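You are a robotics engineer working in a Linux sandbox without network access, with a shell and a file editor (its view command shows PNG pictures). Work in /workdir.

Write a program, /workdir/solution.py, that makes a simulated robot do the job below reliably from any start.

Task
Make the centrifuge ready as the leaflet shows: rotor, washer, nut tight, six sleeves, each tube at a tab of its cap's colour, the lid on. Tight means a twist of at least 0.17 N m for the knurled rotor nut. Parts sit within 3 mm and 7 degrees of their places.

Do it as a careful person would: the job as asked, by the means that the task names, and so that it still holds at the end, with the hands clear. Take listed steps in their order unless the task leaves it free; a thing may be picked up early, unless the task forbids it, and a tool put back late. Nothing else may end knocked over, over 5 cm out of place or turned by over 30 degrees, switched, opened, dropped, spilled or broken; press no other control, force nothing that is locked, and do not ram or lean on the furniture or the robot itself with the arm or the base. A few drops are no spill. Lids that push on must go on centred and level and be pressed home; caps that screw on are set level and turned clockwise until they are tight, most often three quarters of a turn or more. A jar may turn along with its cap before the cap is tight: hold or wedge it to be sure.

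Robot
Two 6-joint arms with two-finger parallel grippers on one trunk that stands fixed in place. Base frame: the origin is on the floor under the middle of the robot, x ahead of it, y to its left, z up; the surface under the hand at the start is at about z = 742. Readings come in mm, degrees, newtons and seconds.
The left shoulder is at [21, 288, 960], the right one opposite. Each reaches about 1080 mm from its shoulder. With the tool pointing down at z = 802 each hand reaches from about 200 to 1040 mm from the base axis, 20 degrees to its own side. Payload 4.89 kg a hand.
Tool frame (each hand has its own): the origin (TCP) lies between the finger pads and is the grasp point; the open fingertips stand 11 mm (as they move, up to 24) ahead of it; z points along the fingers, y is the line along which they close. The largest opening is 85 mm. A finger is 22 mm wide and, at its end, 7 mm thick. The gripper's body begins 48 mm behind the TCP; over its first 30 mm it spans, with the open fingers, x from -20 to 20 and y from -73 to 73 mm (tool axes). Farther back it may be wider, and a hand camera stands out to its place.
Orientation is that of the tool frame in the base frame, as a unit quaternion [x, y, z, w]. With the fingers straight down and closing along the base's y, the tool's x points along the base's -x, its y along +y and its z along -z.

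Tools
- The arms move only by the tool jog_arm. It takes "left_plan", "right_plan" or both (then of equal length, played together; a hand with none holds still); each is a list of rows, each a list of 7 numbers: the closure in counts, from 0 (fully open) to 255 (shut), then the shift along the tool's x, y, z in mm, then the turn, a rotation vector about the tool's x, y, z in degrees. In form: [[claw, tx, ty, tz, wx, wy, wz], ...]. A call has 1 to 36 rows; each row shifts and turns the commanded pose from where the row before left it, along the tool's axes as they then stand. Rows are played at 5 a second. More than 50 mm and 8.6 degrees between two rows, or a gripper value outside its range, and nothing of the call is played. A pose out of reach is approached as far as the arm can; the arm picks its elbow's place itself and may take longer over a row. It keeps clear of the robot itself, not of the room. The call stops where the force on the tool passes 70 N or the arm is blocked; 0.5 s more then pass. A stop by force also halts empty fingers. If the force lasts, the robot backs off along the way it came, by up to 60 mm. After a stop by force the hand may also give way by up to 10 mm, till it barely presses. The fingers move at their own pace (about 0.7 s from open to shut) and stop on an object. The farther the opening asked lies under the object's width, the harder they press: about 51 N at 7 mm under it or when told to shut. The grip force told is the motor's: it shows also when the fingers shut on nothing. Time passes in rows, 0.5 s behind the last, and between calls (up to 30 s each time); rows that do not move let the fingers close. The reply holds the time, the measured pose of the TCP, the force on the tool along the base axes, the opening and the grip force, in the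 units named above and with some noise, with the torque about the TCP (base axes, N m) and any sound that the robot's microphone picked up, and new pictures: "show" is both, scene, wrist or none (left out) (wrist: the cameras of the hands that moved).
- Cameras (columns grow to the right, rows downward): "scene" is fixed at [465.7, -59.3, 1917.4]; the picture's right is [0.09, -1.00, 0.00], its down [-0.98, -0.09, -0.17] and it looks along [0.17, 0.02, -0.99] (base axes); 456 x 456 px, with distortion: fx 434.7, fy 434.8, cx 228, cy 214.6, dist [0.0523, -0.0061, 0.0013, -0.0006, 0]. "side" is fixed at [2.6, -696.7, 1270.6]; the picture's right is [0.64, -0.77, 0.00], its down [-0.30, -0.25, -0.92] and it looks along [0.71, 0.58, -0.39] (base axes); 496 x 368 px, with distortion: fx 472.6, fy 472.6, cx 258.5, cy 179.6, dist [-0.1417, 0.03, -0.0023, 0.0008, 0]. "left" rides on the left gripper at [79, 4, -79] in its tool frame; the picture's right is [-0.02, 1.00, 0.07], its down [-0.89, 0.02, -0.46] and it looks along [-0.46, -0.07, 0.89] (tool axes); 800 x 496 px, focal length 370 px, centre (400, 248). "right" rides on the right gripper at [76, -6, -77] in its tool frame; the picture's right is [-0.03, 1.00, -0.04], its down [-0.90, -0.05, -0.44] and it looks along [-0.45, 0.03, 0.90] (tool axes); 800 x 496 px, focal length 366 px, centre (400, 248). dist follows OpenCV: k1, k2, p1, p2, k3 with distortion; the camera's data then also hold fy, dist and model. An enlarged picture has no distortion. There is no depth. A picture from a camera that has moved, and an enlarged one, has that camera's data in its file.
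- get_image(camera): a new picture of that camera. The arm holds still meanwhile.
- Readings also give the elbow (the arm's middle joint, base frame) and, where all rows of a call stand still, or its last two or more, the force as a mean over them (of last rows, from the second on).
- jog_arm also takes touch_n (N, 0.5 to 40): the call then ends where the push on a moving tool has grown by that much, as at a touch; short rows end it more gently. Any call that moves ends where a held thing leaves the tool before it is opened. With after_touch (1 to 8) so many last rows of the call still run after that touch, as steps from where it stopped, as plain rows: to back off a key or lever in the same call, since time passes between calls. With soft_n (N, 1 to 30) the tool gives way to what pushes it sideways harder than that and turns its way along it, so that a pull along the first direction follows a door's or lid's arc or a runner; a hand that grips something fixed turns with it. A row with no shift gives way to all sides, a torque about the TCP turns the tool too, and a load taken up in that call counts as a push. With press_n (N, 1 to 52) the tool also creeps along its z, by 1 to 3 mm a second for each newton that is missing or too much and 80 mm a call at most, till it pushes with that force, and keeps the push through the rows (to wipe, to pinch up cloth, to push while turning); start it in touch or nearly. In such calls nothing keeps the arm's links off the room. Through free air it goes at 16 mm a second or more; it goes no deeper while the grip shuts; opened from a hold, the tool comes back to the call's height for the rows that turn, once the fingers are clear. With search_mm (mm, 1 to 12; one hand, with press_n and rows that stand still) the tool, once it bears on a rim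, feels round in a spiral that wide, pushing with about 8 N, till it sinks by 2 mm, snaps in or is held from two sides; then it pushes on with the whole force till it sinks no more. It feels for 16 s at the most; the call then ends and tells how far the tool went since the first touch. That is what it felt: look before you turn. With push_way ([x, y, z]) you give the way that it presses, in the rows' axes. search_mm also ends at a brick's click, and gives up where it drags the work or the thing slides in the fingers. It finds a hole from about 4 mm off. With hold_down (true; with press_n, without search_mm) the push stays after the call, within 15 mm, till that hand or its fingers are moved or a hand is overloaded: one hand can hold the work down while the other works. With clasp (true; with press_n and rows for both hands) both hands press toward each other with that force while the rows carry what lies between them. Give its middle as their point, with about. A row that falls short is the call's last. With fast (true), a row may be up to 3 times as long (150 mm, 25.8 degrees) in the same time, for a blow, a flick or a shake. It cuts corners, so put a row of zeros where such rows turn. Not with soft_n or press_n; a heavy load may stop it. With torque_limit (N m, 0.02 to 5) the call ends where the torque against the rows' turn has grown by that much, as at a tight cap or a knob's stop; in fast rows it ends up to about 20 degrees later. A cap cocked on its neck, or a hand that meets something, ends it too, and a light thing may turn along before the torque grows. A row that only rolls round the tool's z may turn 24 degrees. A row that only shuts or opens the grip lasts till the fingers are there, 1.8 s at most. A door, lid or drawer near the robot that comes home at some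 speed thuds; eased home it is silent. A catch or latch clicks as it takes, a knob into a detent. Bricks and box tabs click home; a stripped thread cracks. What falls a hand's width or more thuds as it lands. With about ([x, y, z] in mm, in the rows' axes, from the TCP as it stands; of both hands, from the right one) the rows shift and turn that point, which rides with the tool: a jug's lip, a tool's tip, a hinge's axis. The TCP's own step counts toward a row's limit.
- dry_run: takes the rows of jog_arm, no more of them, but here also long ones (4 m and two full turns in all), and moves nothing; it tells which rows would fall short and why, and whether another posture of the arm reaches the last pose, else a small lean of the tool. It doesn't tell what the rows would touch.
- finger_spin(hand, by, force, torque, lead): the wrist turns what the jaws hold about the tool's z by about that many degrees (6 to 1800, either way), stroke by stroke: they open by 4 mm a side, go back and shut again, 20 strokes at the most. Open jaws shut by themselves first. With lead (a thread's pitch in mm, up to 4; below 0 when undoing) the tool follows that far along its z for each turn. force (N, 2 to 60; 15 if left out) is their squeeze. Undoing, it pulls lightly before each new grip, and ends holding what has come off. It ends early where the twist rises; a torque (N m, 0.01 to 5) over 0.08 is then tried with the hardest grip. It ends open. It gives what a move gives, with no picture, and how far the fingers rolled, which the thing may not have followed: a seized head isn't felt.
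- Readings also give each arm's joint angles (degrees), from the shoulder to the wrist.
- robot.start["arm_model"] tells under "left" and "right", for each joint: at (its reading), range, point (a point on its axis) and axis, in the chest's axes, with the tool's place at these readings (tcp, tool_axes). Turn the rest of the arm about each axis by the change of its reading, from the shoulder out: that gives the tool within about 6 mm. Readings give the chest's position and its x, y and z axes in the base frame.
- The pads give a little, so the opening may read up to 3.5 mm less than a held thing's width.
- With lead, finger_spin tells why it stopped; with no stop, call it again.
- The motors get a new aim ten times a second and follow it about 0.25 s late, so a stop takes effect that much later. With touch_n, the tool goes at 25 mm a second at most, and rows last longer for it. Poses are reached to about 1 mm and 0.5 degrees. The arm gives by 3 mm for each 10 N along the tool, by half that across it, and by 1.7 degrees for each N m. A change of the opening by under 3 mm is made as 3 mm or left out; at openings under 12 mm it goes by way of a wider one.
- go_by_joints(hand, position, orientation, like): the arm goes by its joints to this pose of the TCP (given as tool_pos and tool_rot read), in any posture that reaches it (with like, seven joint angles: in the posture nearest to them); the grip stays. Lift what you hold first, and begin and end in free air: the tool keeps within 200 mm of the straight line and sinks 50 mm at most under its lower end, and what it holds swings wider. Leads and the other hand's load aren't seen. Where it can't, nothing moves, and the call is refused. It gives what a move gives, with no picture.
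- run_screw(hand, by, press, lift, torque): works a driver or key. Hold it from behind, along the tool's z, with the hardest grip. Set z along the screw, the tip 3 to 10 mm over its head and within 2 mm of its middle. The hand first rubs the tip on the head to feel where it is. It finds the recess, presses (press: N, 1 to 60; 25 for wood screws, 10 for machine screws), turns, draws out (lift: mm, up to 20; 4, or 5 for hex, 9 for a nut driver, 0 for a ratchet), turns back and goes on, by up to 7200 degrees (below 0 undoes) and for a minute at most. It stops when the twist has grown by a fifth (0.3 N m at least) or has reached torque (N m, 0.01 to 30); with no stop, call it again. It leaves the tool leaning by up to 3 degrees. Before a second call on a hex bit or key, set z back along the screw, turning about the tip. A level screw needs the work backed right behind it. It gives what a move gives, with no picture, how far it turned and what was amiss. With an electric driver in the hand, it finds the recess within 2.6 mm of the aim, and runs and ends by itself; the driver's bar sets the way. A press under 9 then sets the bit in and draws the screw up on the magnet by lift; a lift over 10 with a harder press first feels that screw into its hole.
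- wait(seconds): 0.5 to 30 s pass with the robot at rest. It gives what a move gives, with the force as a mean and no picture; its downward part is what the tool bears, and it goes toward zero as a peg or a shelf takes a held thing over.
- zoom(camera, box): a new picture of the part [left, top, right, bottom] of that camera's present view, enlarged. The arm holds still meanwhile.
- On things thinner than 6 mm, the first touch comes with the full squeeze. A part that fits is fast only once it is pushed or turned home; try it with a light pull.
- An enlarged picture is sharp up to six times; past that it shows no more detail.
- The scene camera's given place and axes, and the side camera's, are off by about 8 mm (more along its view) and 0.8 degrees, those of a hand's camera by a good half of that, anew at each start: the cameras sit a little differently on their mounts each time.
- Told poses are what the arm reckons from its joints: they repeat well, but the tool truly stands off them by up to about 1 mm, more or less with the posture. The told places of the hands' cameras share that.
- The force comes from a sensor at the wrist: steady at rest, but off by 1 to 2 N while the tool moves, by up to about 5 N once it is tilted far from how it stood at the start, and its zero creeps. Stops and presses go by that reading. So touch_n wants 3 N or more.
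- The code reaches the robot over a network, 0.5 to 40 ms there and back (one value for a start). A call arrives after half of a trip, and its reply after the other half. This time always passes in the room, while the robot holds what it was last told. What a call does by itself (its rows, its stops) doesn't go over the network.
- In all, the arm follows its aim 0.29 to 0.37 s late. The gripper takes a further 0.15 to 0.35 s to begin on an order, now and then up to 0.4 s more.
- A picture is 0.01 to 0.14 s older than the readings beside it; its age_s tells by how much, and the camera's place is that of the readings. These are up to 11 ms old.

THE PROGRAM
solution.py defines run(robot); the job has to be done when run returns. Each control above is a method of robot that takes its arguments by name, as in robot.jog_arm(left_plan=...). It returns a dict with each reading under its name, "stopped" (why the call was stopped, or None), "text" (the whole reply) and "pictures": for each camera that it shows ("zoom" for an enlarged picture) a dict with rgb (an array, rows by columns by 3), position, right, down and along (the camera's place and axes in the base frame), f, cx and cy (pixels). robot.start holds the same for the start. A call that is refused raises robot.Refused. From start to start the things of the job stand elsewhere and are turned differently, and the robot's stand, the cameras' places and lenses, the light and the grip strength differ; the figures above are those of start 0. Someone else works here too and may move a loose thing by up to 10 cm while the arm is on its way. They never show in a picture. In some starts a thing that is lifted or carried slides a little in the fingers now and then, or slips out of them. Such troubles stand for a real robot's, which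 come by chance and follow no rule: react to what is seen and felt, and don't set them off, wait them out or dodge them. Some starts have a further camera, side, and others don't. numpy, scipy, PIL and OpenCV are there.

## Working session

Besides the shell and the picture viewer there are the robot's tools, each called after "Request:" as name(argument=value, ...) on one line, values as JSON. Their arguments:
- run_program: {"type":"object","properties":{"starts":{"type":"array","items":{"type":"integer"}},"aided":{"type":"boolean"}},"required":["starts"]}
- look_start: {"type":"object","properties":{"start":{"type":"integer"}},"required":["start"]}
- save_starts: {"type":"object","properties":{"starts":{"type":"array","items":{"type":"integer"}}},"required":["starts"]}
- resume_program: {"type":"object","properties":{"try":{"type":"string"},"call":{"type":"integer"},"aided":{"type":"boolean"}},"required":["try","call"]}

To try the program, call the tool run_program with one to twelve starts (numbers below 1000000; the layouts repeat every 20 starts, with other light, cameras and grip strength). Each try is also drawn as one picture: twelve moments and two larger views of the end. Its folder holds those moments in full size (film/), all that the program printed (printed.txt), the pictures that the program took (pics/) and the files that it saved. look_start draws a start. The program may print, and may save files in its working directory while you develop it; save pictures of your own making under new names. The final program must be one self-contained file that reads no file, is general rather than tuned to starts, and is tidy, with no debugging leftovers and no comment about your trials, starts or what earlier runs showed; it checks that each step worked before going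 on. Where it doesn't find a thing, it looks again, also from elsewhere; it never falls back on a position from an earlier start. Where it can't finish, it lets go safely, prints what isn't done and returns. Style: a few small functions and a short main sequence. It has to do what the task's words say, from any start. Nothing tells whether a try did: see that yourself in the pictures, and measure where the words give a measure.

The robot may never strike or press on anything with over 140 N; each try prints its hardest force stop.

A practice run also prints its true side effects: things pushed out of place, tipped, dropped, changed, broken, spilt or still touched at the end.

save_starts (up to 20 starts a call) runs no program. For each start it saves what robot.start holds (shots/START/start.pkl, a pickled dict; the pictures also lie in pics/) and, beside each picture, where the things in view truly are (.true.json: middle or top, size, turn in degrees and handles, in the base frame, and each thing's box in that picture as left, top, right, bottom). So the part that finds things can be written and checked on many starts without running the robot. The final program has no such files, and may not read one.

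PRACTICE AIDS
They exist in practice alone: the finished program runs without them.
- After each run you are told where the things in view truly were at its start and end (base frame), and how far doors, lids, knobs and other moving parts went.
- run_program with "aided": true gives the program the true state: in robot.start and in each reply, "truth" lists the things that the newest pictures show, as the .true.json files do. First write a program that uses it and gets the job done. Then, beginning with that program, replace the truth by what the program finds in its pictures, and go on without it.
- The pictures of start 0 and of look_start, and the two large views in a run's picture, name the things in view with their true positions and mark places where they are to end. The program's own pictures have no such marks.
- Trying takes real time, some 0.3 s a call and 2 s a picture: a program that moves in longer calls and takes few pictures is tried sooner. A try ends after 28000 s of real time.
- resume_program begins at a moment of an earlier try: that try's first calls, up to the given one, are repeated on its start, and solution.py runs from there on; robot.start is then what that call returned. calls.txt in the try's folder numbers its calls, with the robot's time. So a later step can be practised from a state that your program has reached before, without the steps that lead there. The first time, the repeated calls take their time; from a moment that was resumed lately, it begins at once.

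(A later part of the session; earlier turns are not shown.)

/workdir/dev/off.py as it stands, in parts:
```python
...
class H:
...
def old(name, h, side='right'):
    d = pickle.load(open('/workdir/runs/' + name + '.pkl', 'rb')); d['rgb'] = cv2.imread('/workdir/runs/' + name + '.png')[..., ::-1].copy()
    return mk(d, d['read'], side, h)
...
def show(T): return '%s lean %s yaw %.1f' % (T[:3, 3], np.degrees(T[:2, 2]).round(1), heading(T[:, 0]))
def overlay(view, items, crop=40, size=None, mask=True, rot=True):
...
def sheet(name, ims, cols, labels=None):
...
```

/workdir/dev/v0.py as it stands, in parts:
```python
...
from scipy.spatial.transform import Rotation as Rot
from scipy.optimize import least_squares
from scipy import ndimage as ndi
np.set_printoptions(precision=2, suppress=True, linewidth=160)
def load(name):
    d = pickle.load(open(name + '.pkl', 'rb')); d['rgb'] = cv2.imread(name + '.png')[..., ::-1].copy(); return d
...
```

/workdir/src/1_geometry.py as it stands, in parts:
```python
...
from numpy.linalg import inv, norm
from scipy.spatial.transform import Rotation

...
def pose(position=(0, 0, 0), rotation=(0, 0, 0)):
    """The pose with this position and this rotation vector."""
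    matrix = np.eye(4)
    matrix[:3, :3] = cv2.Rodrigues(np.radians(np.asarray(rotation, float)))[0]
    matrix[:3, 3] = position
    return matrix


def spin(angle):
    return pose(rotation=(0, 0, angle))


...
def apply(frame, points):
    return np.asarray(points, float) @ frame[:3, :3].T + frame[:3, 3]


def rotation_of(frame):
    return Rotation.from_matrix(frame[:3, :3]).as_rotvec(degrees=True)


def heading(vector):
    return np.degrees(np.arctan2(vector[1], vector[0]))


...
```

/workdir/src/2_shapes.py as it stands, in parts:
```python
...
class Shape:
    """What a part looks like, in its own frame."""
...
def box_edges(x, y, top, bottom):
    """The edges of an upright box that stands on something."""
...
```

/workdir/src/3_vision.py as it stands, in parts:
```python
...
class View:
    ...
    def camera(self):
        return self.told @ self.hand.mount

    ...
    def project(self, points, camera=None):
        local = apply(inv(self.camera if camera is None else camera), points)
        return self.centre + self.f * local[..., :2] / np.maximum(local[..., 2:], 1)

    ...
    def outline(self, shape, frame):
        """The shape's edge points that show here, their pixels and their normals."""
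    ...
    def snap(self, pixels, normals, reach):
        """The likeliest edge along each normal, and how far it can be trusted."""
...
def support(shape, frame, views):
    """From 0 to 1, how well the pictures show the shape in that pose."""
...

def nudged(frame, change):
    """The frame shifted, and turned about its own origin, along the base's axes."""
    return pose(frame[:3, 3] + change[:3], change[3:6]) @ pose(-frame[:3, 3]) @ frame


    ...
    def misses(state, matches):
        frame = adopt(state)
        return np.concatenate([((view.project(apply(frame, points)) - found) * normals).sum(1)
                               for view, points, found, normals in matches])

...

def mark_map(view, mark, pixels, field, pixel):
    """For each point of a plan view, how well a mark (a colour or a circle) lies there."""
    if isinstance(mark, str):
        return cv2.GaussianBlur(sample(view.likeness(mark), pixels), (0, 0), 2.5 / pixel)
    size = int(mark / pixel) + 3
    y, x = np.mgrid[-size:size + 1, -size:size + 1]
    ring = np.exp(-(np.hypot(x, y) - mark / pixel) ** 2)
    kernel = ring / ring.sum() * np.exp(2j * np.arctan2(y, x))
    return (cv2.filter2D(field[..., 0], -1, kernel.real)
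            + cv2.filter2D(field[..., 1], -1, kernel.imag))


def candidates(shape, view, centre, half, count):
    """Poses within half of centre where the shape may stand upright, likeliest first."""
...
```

View /workdir/pics/a.png

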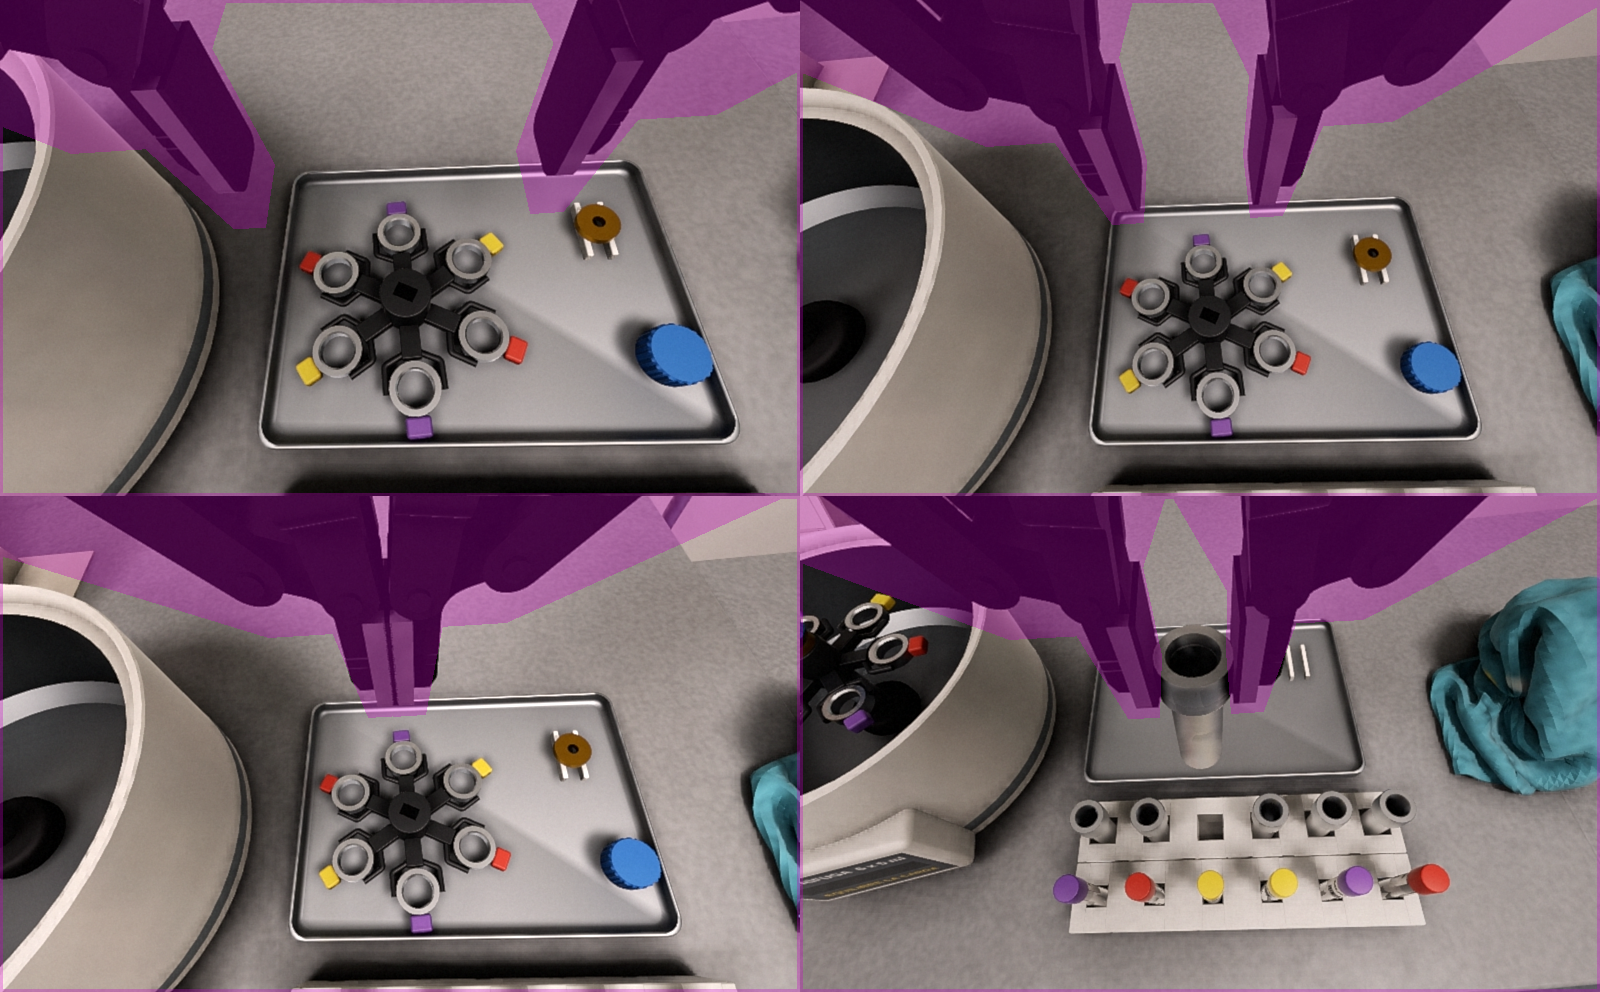

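```bash
cd /workdir && cat > dev/t2.py <<'E'
exec(open('/workdir/dev/off.py').read())
h = H()
V = [old('003_start0/cal%d_right' % i, h) for i in range(9)]
for sub in [range(9), (0, 1, 2, 3, 4), (0, 5, 6, 7, 8)]:
    h.mount = np.eye(4); vs = [V[i] for i in sub]
    each = [fit(ROTOR, candidates(ROTOR, v, np.array([770, -290, 776]), 40, 1)[0], [v], [5, 5, 10, 1, 1, 3]) for v in vs]
    print([e[:3, 3].round(1).tolist() for e in each])
    F = fit(ROTOR, each[0], vs, [5, 5, 5, .3, .3, 2, 4, 4, 5, .5, .5, .5], reach=6)
    F = fit(ROTOR, F, vs, [5, 5, 5, .3, .3, 2, 4, 4, 5, .5, .5, .5])
    print(show(F), support(ROTOR, F, vs), h.mount[:3, 3], rotation_of(h.mount))
for v in V: print(show(v.tool))
c = np.load('dev/c0.npy'); h.mount = pose(c[:3], c[3:6])
B = [old('003_start0/sp%d_right' % i, h) for i in range(5)]; Z = [old('003_start0/sp%d_zoom' % i, h) for i in range(5)]
for b, z in zip(B, Z):
    F = fit(BOWL, candidates(BOWL, b, np.array([770, -40, 893]), 40, 1)[0], [b], [3, 3, 3, .2, .2, 0], 4)
    sc = []
    for y in range(0, 180, 10):
        G = fit(SPINDLE, F @ spin(y), [z], [.5, .5, .5, 0, 0, 5], 1.2); sc.append((round(support(SPINDLE, G, [z]), 2), round(heading(G[:, 0]), 1), G))
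    sc.sort(key=lambda a: -a[0])
    print(show(F), round(support(BOWL, F, [b]), 2), '|', show(sc[0][2]), [(float(a), float(b)) for a, b, _ in sc[:7]])
F = fit(BOWL, F, B, [3, 3, 3, .2, .2, 0], 4); G = fit(SPINDLE, F @ spin(102), Z, [.5, .5, .5, 0, 0, 5], 1.2); print(show(F), show(G))
sheet('a', [overlay(z, [(SPINDLE, G)], size=(400, 480)) for z in Z], 5)
E
python dev/t2.py
```

```text
[[777.2, -304.3, 778.1], [779.1, -304.5, 780.6], [776.6, -304.5, 776.2], [786.8, -306.9, 778.6], [790.3, -300.8, 778.5], [781.9, -307.9, 778.1], [779.5, -294.7, 778.7], [786.6, -294.7, 778.9], [777.3, -300.2, 780.8]]
[ 781.62 -302.32  774.6 ] lean [ 0.4 -0.4] yaw 63.7 0.5860844728281647 [-1.39  1.72  6.1 ] [-0.15  0.97  0.2 ]
[[777.2, -304.3, 778.1], [779.1, -304.5, 780.6], [776.6, -304.5, 776.2], [786.8, -306.9, 778.6], [790.3, -300.8, 778.5]]
[ 779.3  -304.85  773.24] lean [ 0.6 -0.7] yaw 60.8 0.5026244388657082 [ 3.11 -1.8   4.99] [ 0.03 -0.79  2.85]
[[777.2, -304.3, 778.1], [781.9, -307.9, 778.1], [779.5, -294.7, 778.7], [786.6, -294.7, 778.9], [777.3, -300.2, 780.8]]
[ 782.22 -302.69  779.9 ] lean [ 0.4 -0.5] yaw 63.6 0.6540792439042171 [-1.52  5.85  1.36] [0.23 0.93 0.16]
[ 750.5 -339.9  873.2] lean [ 0.  -0.1] yaw 180.0
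[ 796.1 -339.9  867.7] lean [-25.    0.1] yaw -180.0
[ 724.3 -340.1  865.9] lean [14.5  0.3] yaw 180.0
[ 762.8 -352.6  872.7] lean [ 0.4 -0.2] yaw -89.8
[ 774.5 -346.5  873.1] lean [-0.  -0.1] yaw -30.3
[ 742.  -361.6  988.1] lean [-6.9 -6.7] yaw -134.6
[ 762.6 -327.4  872.6] lean [-0.1 -0.6] yaw 89.9
[ 774.1 -333.9  872.5] lean [-0.3  0.3] yaw 29.8
[ 786.  -363.1  868.1] lean [-17.4  17.7] yaw 135.1
[772.24 -44.79 893.62] lean [-0.1 -0. ] yaw -0.0 0.93 | [772.23 -44.75 893.79] lean [-0.1 -0.1] yaw 100.8 [(0.74, 100.8), (0.74, 101.2), (0.72, 101.4), (0.72, 101.7), (0.64, 94.9), (0.61, 92.7), (0.54, 33.8)]
[772.24 -45.01 893.34] lean [-0.  0.] yaw 0.0 0.93 | [772.29 -45.   893.24] lean [-0.  0.] yaw 102.4 [(0.71, 102.4), (0.64, 104.1), (0.62, 95.9), (0.62, 98.6), (0.6, 94.7), (0.52, 37.0), (0.46, 164.0)]
[772.32 -45.08 893.5 ] lean [-0.1 -0. ] yaw -0.0 0.91 | [772.15 -45.05 893.64] lean [-0.1 -0.1] yaw 100.4 [(0.77, 100.4), (0.77, 100.9), (0.76, 101.2), (0.75, 101.7), (0.62, 35.5), (0.62, 85.8), (0.61, 32.3)]
[772.38 -45.39 893.39] lean [ 0.1 -0.1] yaw 0.0 0.92 | [772.34 -45.08 893.53] lean [ 0.1 -0. ] yaw 100.6 [(0.76, 100.6), (0.76, 100.8), (0.76, 100.8), (0.76, 100.9), (0.75, 101.0), (0.48, -13.2), (0.47, 33.4)]
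[772.23 -44.81 893.48] lean [-0.1  0.2] yaw 0.0 0.94 | [772.08 -44.87 893.7 ] lean [-0.1  0.2] yaw 100.9 [(0.68, 100.9), (0.67, 100.7), (0.67, 100.8), (0.66, 102.4), (0.66, 102.4), (0.45, 94.6), (0.44, 33.6)]
[772.3  -44.92 893.46] lean [-0.  0.] yaw 0.0 [772.24 -44.97 893.58] lean [-0.  0.] yaw 101.1
```

View /workdir/pics/a.png

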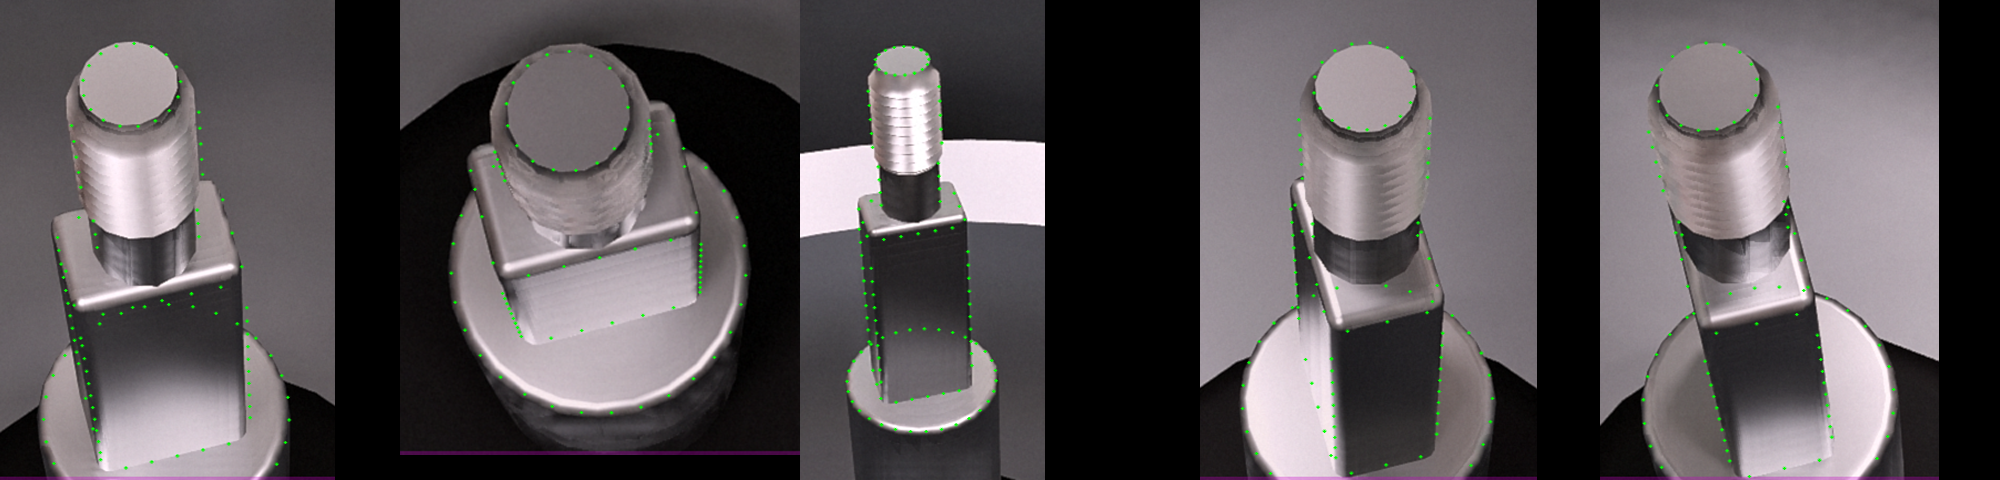

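```bash
cd /workdir && python - <<'E'
import re
s = open('src/3_vision.py').read()
a = s.index('def nudged'); b = s.index('def mark_map')
s = s[:a] + '''def misses(frame, matches):
    """How many pixels the edge points of a posed shape lie off their matches."""
    return np.concatenate([((view.project(apply(frame, points)) - pixels) * normals).sum(1)
                           for view, points, pixels, normals in matches])


def fit(shape, guess, views, doubt, reach=2.5):
    """The pose near guess in which the shape's edges match those in the pictures.

    doubt tells how far the guess may be off along and about its own three axes.
    """
    def posed(state):
        return guess @ pose(*np.split(state * doubt, 2))

    state = np.zeros(6)
    for narrowing in 1, 1, .7, .5, .35, .25, .2:
        matches, trusts, widths = [], [], []
        for view in views:
            points, pixels, normals = view.outline(shape, posed(state))
            if len(points):
                scale = view.f / norm(view.camera[:3, 3] - guess[:3, 3])
                width = max(2, narrowing * reach * scale)
                pixels, trust = view.snap(pixels, normals, width)
                matches.append((view, points, pixels, normals))
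                trusts += list(trust / (.7 + .1 * scale) ** 2)
                widths += [width] * len(points)
        if not matches:
            break
        miss = misses(posed(state), matches)
        slopes = np.array([misses(posed(state + .01 * e), matches) - miss for e in np.eye(6)]) / .01
        for share in 1, .5, .3:
            weighted = slopes * trusts / (1 + (miss / widths / share) ** 2) ** 2
            step = -np.linalg.solve(weighted @ slopes.T + np.eye(6), weighted @ miss + state)
            state, miss = state + step, miss + step @ slopes
    return posed(state)


def correct_mount(hand, shape, sightings):
    """Corrects the camera's seat on the hand so that all sightings of one thing agree.

    Returns the thing's pose and the pixels by which they still differ.
    """
    matches = [(view, *view.outline(shape, frame)) for view, frame in sightings]

    def errors(x):
        hand.mount = pose(x[:3], x[3:6])
        frame = sightings[0][1] @ pose(x[6:9], x[9:])
        return np.r_[misses(frame, matches) / 10, x / (4, 4, 5, .5, .5, .5, 20, 20, 20, 1, 1, 5)]

    result = least_squares(errors, np.zeros(12), loss='soft_l1', f_scale=.1)
    left = 10 * np.std(errors(result.x)[:-12])
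    return sightings[0][1] @ pose(result.x[6:9], result.x[9:]), left


''' + s[b:]
open('src/3_vision.py', 'w').write(s)
s = open('src/1_geometry.py').read().replace('from scipy.spatial', 'from scipy.optimize import least_squares\nfrom scipy.spatial')
open('src/1_geometry.py', 'w').write(s)
E
cat > dev/t2.py <<'E'
exec(open('/workdir/dev/off.py').read())
h = H()
V = [old('003_start0/cal%d_right' % i, h) for i in range(9)]
for sub in [range(9), (0, 1, 2, 3, 6), (0, 1, 3, 6), (0, 5, 6, 7, 8)]:
    h.mount = np.eye(4); vs = [V[i] for i in sub]
    each = [fit(ROTOR, candidates(ROTOR, v, np.array([770, -290, 776]), 40, 1)[0], [v], [5, 5, 10, 2, 2, 3]) for v in vs]
    t0 = time.time(); F, e = correct_mount(h, ROTOR, list(zip(vs, each)))
    print(show(F), round(support(ROTOR, F, vs), 2), round(e, 2), h.mount[:3, 3], rotation_of(h.mount), round(time.time() - t0, 2))
c = np.load('dev/c0.npy'); h.mount = pose(c[:3], c[3:6])
ims = []; labs = []
def held(v, d): return v.tool @ pose((0, 0, d), (0, 180, 0))
for n, sh, g in [('004_start0/wlook_zoom', WASHER, (832.35,-431.05,758.9)), ('004_start0/whover_zoom', WASHER, 14.5), ('004_start0/win_zoom', WASHER, (772.35,-45.05,880.5)), ('004_start0/nlook_zoom', NUT, (744.25,-448.1,765.1)), ('005_start0/nhover_zoom', NUT, 15.5), ('005_start0/ndone_zoom', NUT, (772.35,-45.05,900.5)),
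      ('005_start0/slook0_zoom', SLEEVE, (656.05,-330.95,813.6)), ('005_start0/scarry0_zoom', SLEEVE, 9.5), ('005_start0/shover0_zoom', SLEEVE, 9.5), ('005_start0/tlook0_zoom', TUBES['red'], (607.6,-287.4,833.6)), ('005_start0/tcarry0_zoom', TUBES['red'], 9.5), ('005_start0/thover1_zoom', TUBES['red'], 9.5)]:
    v = old(n, h); G = held(v, g) if np.isscalar(g) else pose(g)
    F = fit(sh, G, [v], [1, 1, 1, 2, 2, 0], 1.5)
    print(n, show(inv(G) @ F), round(support(sh, F, [v]), 2))
    ims.append(overlay(v, [(sh, F)], size=(400, 400), crop=25)); labs.append(n[11:])
sheet('a', ims, 4, labs)
E
python dev/t2.py
```

```text
[ 783.13 -300.78  775.64] lean [0.1 0. ] yaw 63.6 0.85 0.22 [2.88 2.87 5.34] [-0.35  0.24  0.04] 0.08
[ 783.16 -300.8   775.17] lean [0.1 0.1] yaw 63.6 0.85 0.18 [2.95 2.88 5.77] [-0.28  0.21  0.06] 0.04
[ 783.16 -300.75  775.56] lean [0.1 0.1] yaw 63.7 0.86 0.13 [3.21 2.94 5.44] [-0.29  0.15 -0.02] 0.04
[ 783.08 -300.67  776.34] lean [0.1 0. ] yaw 63.7 0.85 0.09 [2.69 2.98 4.71] [-0.37  0.3  -0.04] 0.05
004_start0/wlook_zoom [-0.08  0.31 -0.24] lean [ 0.3 -0. ] yaw 0.0 0.9
004_start0/whover_zoom [-0.06 -0.12  0.38] lean [0.  0.1] yaw -0.0 0.88
004_start0/win_zoom [-0.36  0.45 -0.1 ] lean [-0.2 -0.1] yaw -0.0 0.8
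004_start0/nlook_zoom [ 0.85  0.12 -0.62] lean [ 0.7 -0.9] yaw 0.0 0.42
005_start0/nhover_zoom [-0.05 -0.18 -0.14] lean [-1.1  0.8] yaw 0.0 0.4
005_start0/ndone_zoom [-0.21 -0.16 -0.9 ] lean [-1.2 -0.5] yaw -0.0 0.57
005_start0/slook0_zoom [ 0.87 -0.15 -1.51] lean [0. 0.] yaw -0.0 0.54
005_start0/scarry0_zoom [-1.52 -0.35  0.29] lean [ 0.  -0.6] yaw 0.0 0.53
005_start0/shover0_zoom [-1.39 -0.36  0.13] lean [ 0.4 -0.9] yaw 0.0 0.62
005_start0/tlook0_zoom [ 0.38 -0.22 -0.57] lean [ 1.8 -0.1] yaw 0.0 0.77
005_start0/tcarry0_zoom [-0.5   0.16  0.36] lean [ 1.8 -0.2] yaw 0.0 0.56
005_start0/thover1_zoom [-0.74  0.01  0.04] lean [1.2 0.7] yaw -0.0 0.62
```

View /workdir/pics/a.png

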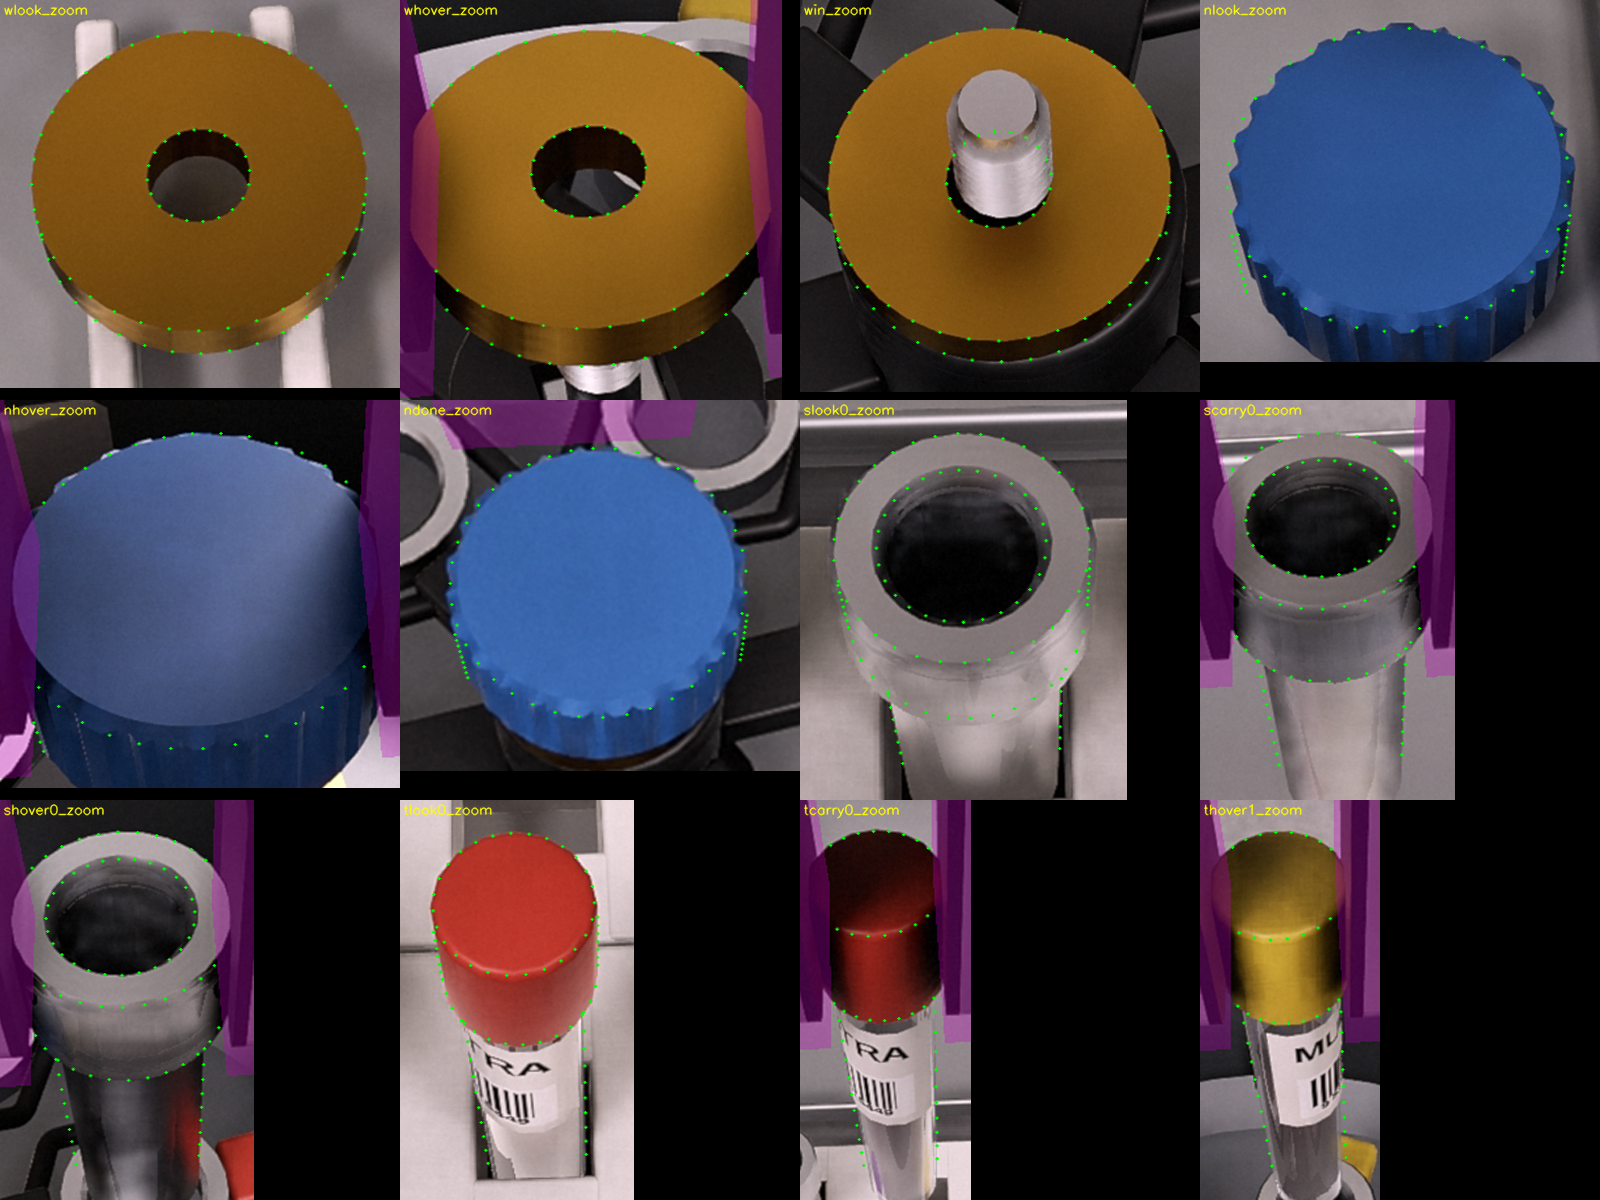

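```bash
cd /workdir && cat >> dev/off.py <<'E'
def tune(make, p0, groups, doubt, reach=1., sig=.5, it=6):
    """groups: list of (guess pose, views). Fits shape parameters together with the poses."""
    p = np.array(p0, float); X = np.zeros((len(groups), 6)); doubt = np.array(doubt, float)
    def raw(sh, eye):
        keep = Shape.hides; Shape.hides = lambda s, P, e: np.zeros(len(P), bool)
        P = sh.outline(eye)[0]; Shape.hides = keep; return P
    for k in range(it):
        A, b, w = [], [], []
        sh = make(*p)
        for gi, (G, views) in enumerate(groups):
            T = lambda x: G @ pose(*np.split(x * doubt, 2)); F = T(X[gi])
            for v in views:
                P, px, n = v.outline(sh, F)
                if not len(P): continue
                eye = apply(inv(F), v.camera[:3, 3]); R0 = raw(sh, eye)
                idx = np.argmin(norm(P[:, None] - R0[None], axis=2), 1)
                sc = v.f / norm(eye); width = max(2, reach * sc * (1 if k < 2 else .5))
                q, tr = v.snap(px, n, width)
                m = lambda F_, P_: ((v.project(apply(F_, P_)) - q) * n).sum(1)
                m0 = m(F, P); J = np.zeros((len(P), len(p) + X.size))
                for j in range(len(p)): J[:, j] = (m(F, raw(make(*(p + 1e-5 * np.eye(len(p))[j])), eye)[idx]) - m0) / 1e-5
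                for j in range(6): J[:, len(p) + 6 * gi + j] = (m(T(X[gi] + .01 * np.eye(6)[j]), P) - m0) / .01
                A.append(J); b.append(m0); w.append(tr / (.7 + .1 * sc) ** 2 / (1 + (m0 / width / .6) ** 2) ** 2)
        A, b, w = np.concatenate(A), np.concatenate(b), np.concatenate(w)
        pr = np.r_[np.full(len(p), .1), np.ones(X.size)]; x0 = np.r_[p - p0, X.ravel()]
        Hs = A.T * w @ A + np.diag(pr); d = -np.linalg.solve(Hs, A.T * w @ b + pr * x0)
        p += d[:len(p)]; X += d[len(p):].reshape(X.shape)
    print('params', p, '+-', np.sqrt(np.diag(inv(Hs)))[:len(p)])
    return p, [G @ pose(*np.split(x * doubt, 2)) for (G, _), x in zip(groups, X)]
def held(v, d): return v.tool @ pose((0, 0, d), (0, 180, 0))
E
cat > dev/t3.py <<'E'
exec(open('/workdir/dev/off.py').read())
h = H(); c = np.load('dev/c0.npy'); h.mount = pose(c[:3], c[3:6])
O = lambda *n: [old(x, h) for x in n]
rack = O('002_start0/rack_right', '002_start0/rack_zoom', '005_start0/slook0_zoom', '005_start0/slook0_right')
more = O('005_start0/slook1_zoom', '005_start0/slook1_right', '005_start0/scarry0_right')
more2 = O('005_start0/slook4_zoom', '005_start0/slook4_right')
hs = O(*['005_start0/s%s%d_zoom' % (a, k) for a in ('carry', 'hover') for k in (0, 1, 4)])
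mk_s = lambda ro, ri, zc, rb, rc: Shape('s', circles=((0,0,ro,0),(0,0,ri,0),(0,0,rc,zc)), drums=((0,0,rc,0,zc),(0,0,rb,zc,-60)))
G = [(pose((656.05,-330.95,813.6)), rack), (pose((656.6,-287.95,813.6)), rack + more), (pose((655.5,-373.95,813.6)), rack + more + more2)] + [(held(v, 9.5), [v]) for v in hs]
p, F = tune(mk_s, [11.9, 8.2, -14, 8.8, 11.95], G, [1, 1, 1, .5, .5, 0], it=9)
for (g, _), f in zip(G, F): print(show(inv(g) @ f))
ims = [overlay(v, [(mk_s(*p), f)], size=(330, 480), crop=90) for v, f in zip(hs, F[3:])]
ht = O(*['005_start0/t%s%d_zoom' % (a, k) for a in ('carry', 'hover') for k in (0, 1)])
mk_t = lambda ro, rc, zc, rb: Shape('t', circles=((0,0,ro,-.3),(0,0,rc,zc)), drums=((0,0,rc,-1,zc),(0,0,rb,zc,-80)))
tl = O('005_start0/tlook0_zoom', '005_start0/tlook0_right')
G = [(pose((607.6,-287.4,833.6)), rack + more + more2 + tl), (pose((607.05,-330.4,833.6)), rack + more + more2 + tl + O('005_start0/tlook1_zoom'))] + [(held(v, 9.5), [v]) for v in ht]
p, F = tune(mk_t, [7.8, 7.9, -16, 6], G, [1, 1, 1, .5, .5, 0], it=9)
for (g, _), f in zip(G, F): print(show(inv(g) @ f))
ims += [overlay(v, [(mk_t(*p), f)], size=(330, 480), crop=60) for v, f in zip(ht, F[2:])]
ims += [overlay(v, [], size=(330, 480))for v in O('003_start0/lownut_zoom', '005_start0/nloose_zoom')]
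sheet('a', ims, 6)
Z = [old('003_start0/sp%d_zoom' % i, h) for i in range(5)]
mk_p = lambda rt, rs, zs, rth, x, y, zt: Shape('p', circles=((0,0,rt,0),(0,0,rs,zs)), drums=((0,0,rth,-2,-13),(0,0,3.5,-13,-19)), lines=box_edges(x, y, zt, -48))
p, F = tune(mk_p, [3, 9.7, -48.4, 4, 5.8, 3.8, -20], [(pose((772.3,-45,893.5), (0,0,102)), Z)], [.3, .3, .3, 0, 0, 1], it=9); print(show(F[0]))
E
python dev/t3.py
```

```text
Traceback (most recent call last):
  File "/workdir/dev/t3.py", line 10, in <module>
    p, F = tune(mk_s, [11.9, 8.2, -14, 8.8, 11.95], G, [1, 1, 1, .5, .5, 0], it=9)
           ~~~~^^^^^^^^^^^^^^^^^^^^^^^^^^^^^^^^^^^^^^^^^^^^^^^^^^^^^^^^^^^^^^^^^^^
  File "<string>", line 62, in tune
IndexError: index 128 is out of bounds for axis 0 with size 128
```

View /workdir/pics/a.png

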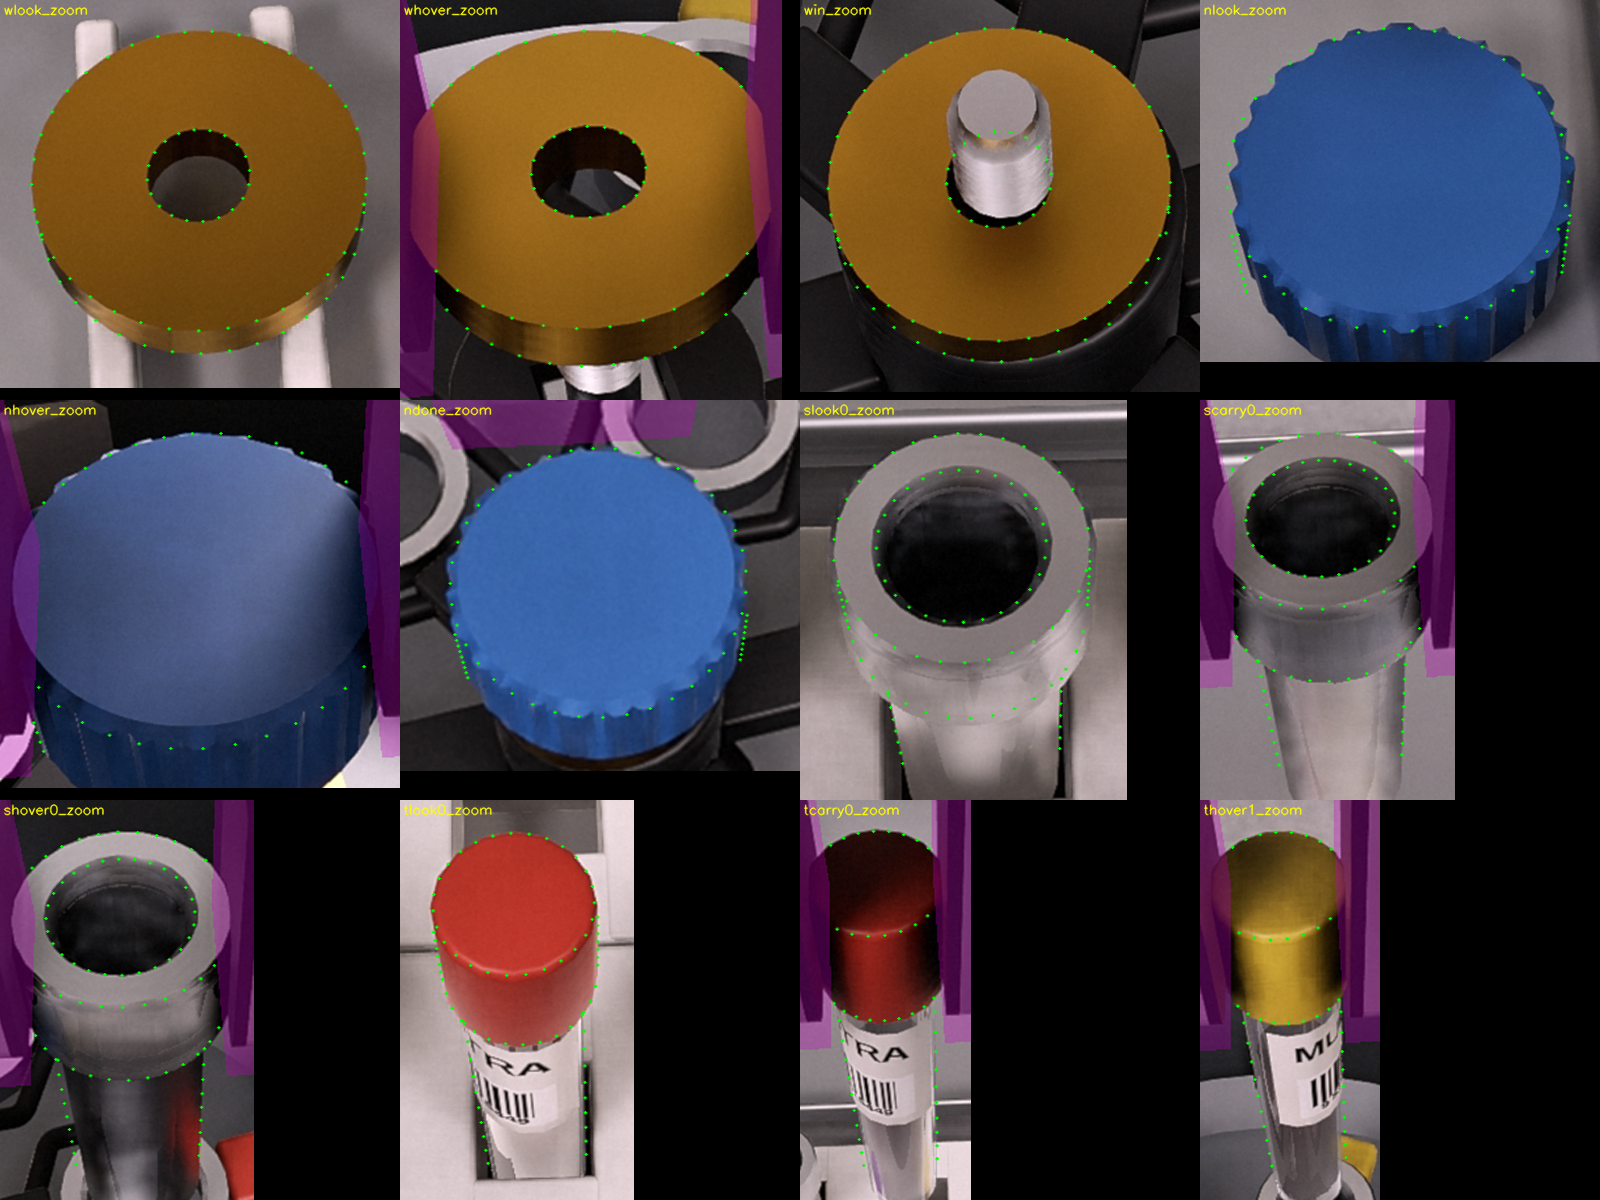

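```bash
cd /workdir && sed -i 's/p = np.array(p0, float); X/p0 = np.array(p0, float) + .013; p = p0.copy(); X/' dev/off.py && python dev/t3.py
```

```text
params [ 11.8    8.23 -14.06   9.42  12.48] +- [0.02 0.01 0.09 0.02 0.02]
[ 0.27 -0.23 -0.49] lean [ 0.2 -0. ] yaw 0.0
[ 0.05 -0.35  0.07] lean [ 0.1 -0. ] yaw 0.0
[-0.25 -0.23 -0.1 ] lean [ 0.  -0.1] yaw 0.0
[-0.57 -0.58 -0.58] lean [-0.  -0.5] yaw -0.0
[0.85 0.09 0.08] lean [-0.4  0.4] yaw 0.0
[ 0.21 -0.4   0.17] lean [ 0.  -0.3] yaw 0.0
[-0.22 -0.36 -0.97] lean [-0.1 -0.4] yaw -0.0
[ 0.43 -0.01  0.27] lean [-0.2  0.5] yaw 0.0
[ 0.17 -0.37  0.49] lean [ 0.  -0.4] yaw 0.0
params [  7.73   7.76 -17.38   6.34] +- [0.02 0.02 0.11 0.02]
[-0.03 -0.16 -0.04] lean [ 0. -0.] yaw 0.0
[-0.14 -0.13 -0.26] lean [-0.   0.1] yaw 0.0
[ 0.25  0.3  -0.54] lean [ 0.3 -0. ] yaw 0.0
[ 0.04 -0.18 -0.98] lean [-0.3  0.2] yaw 0.0
[ 0.51 -0.2  -0.66] lean [ 0.2 -0.4] yaw 0.0
[ 0.06 -0.01 -0.86] lean [0.1 0.2] yaw -0.0
params [  3.01   9.83 -48.37   3.97   5.84   3.88 -19.79] +- [0.02 0.02 0.09 0.03 0.02 0.02 0.1 ]
[772.23 -44.95 893.58] lean [0. 0.] yaw 101.4
```

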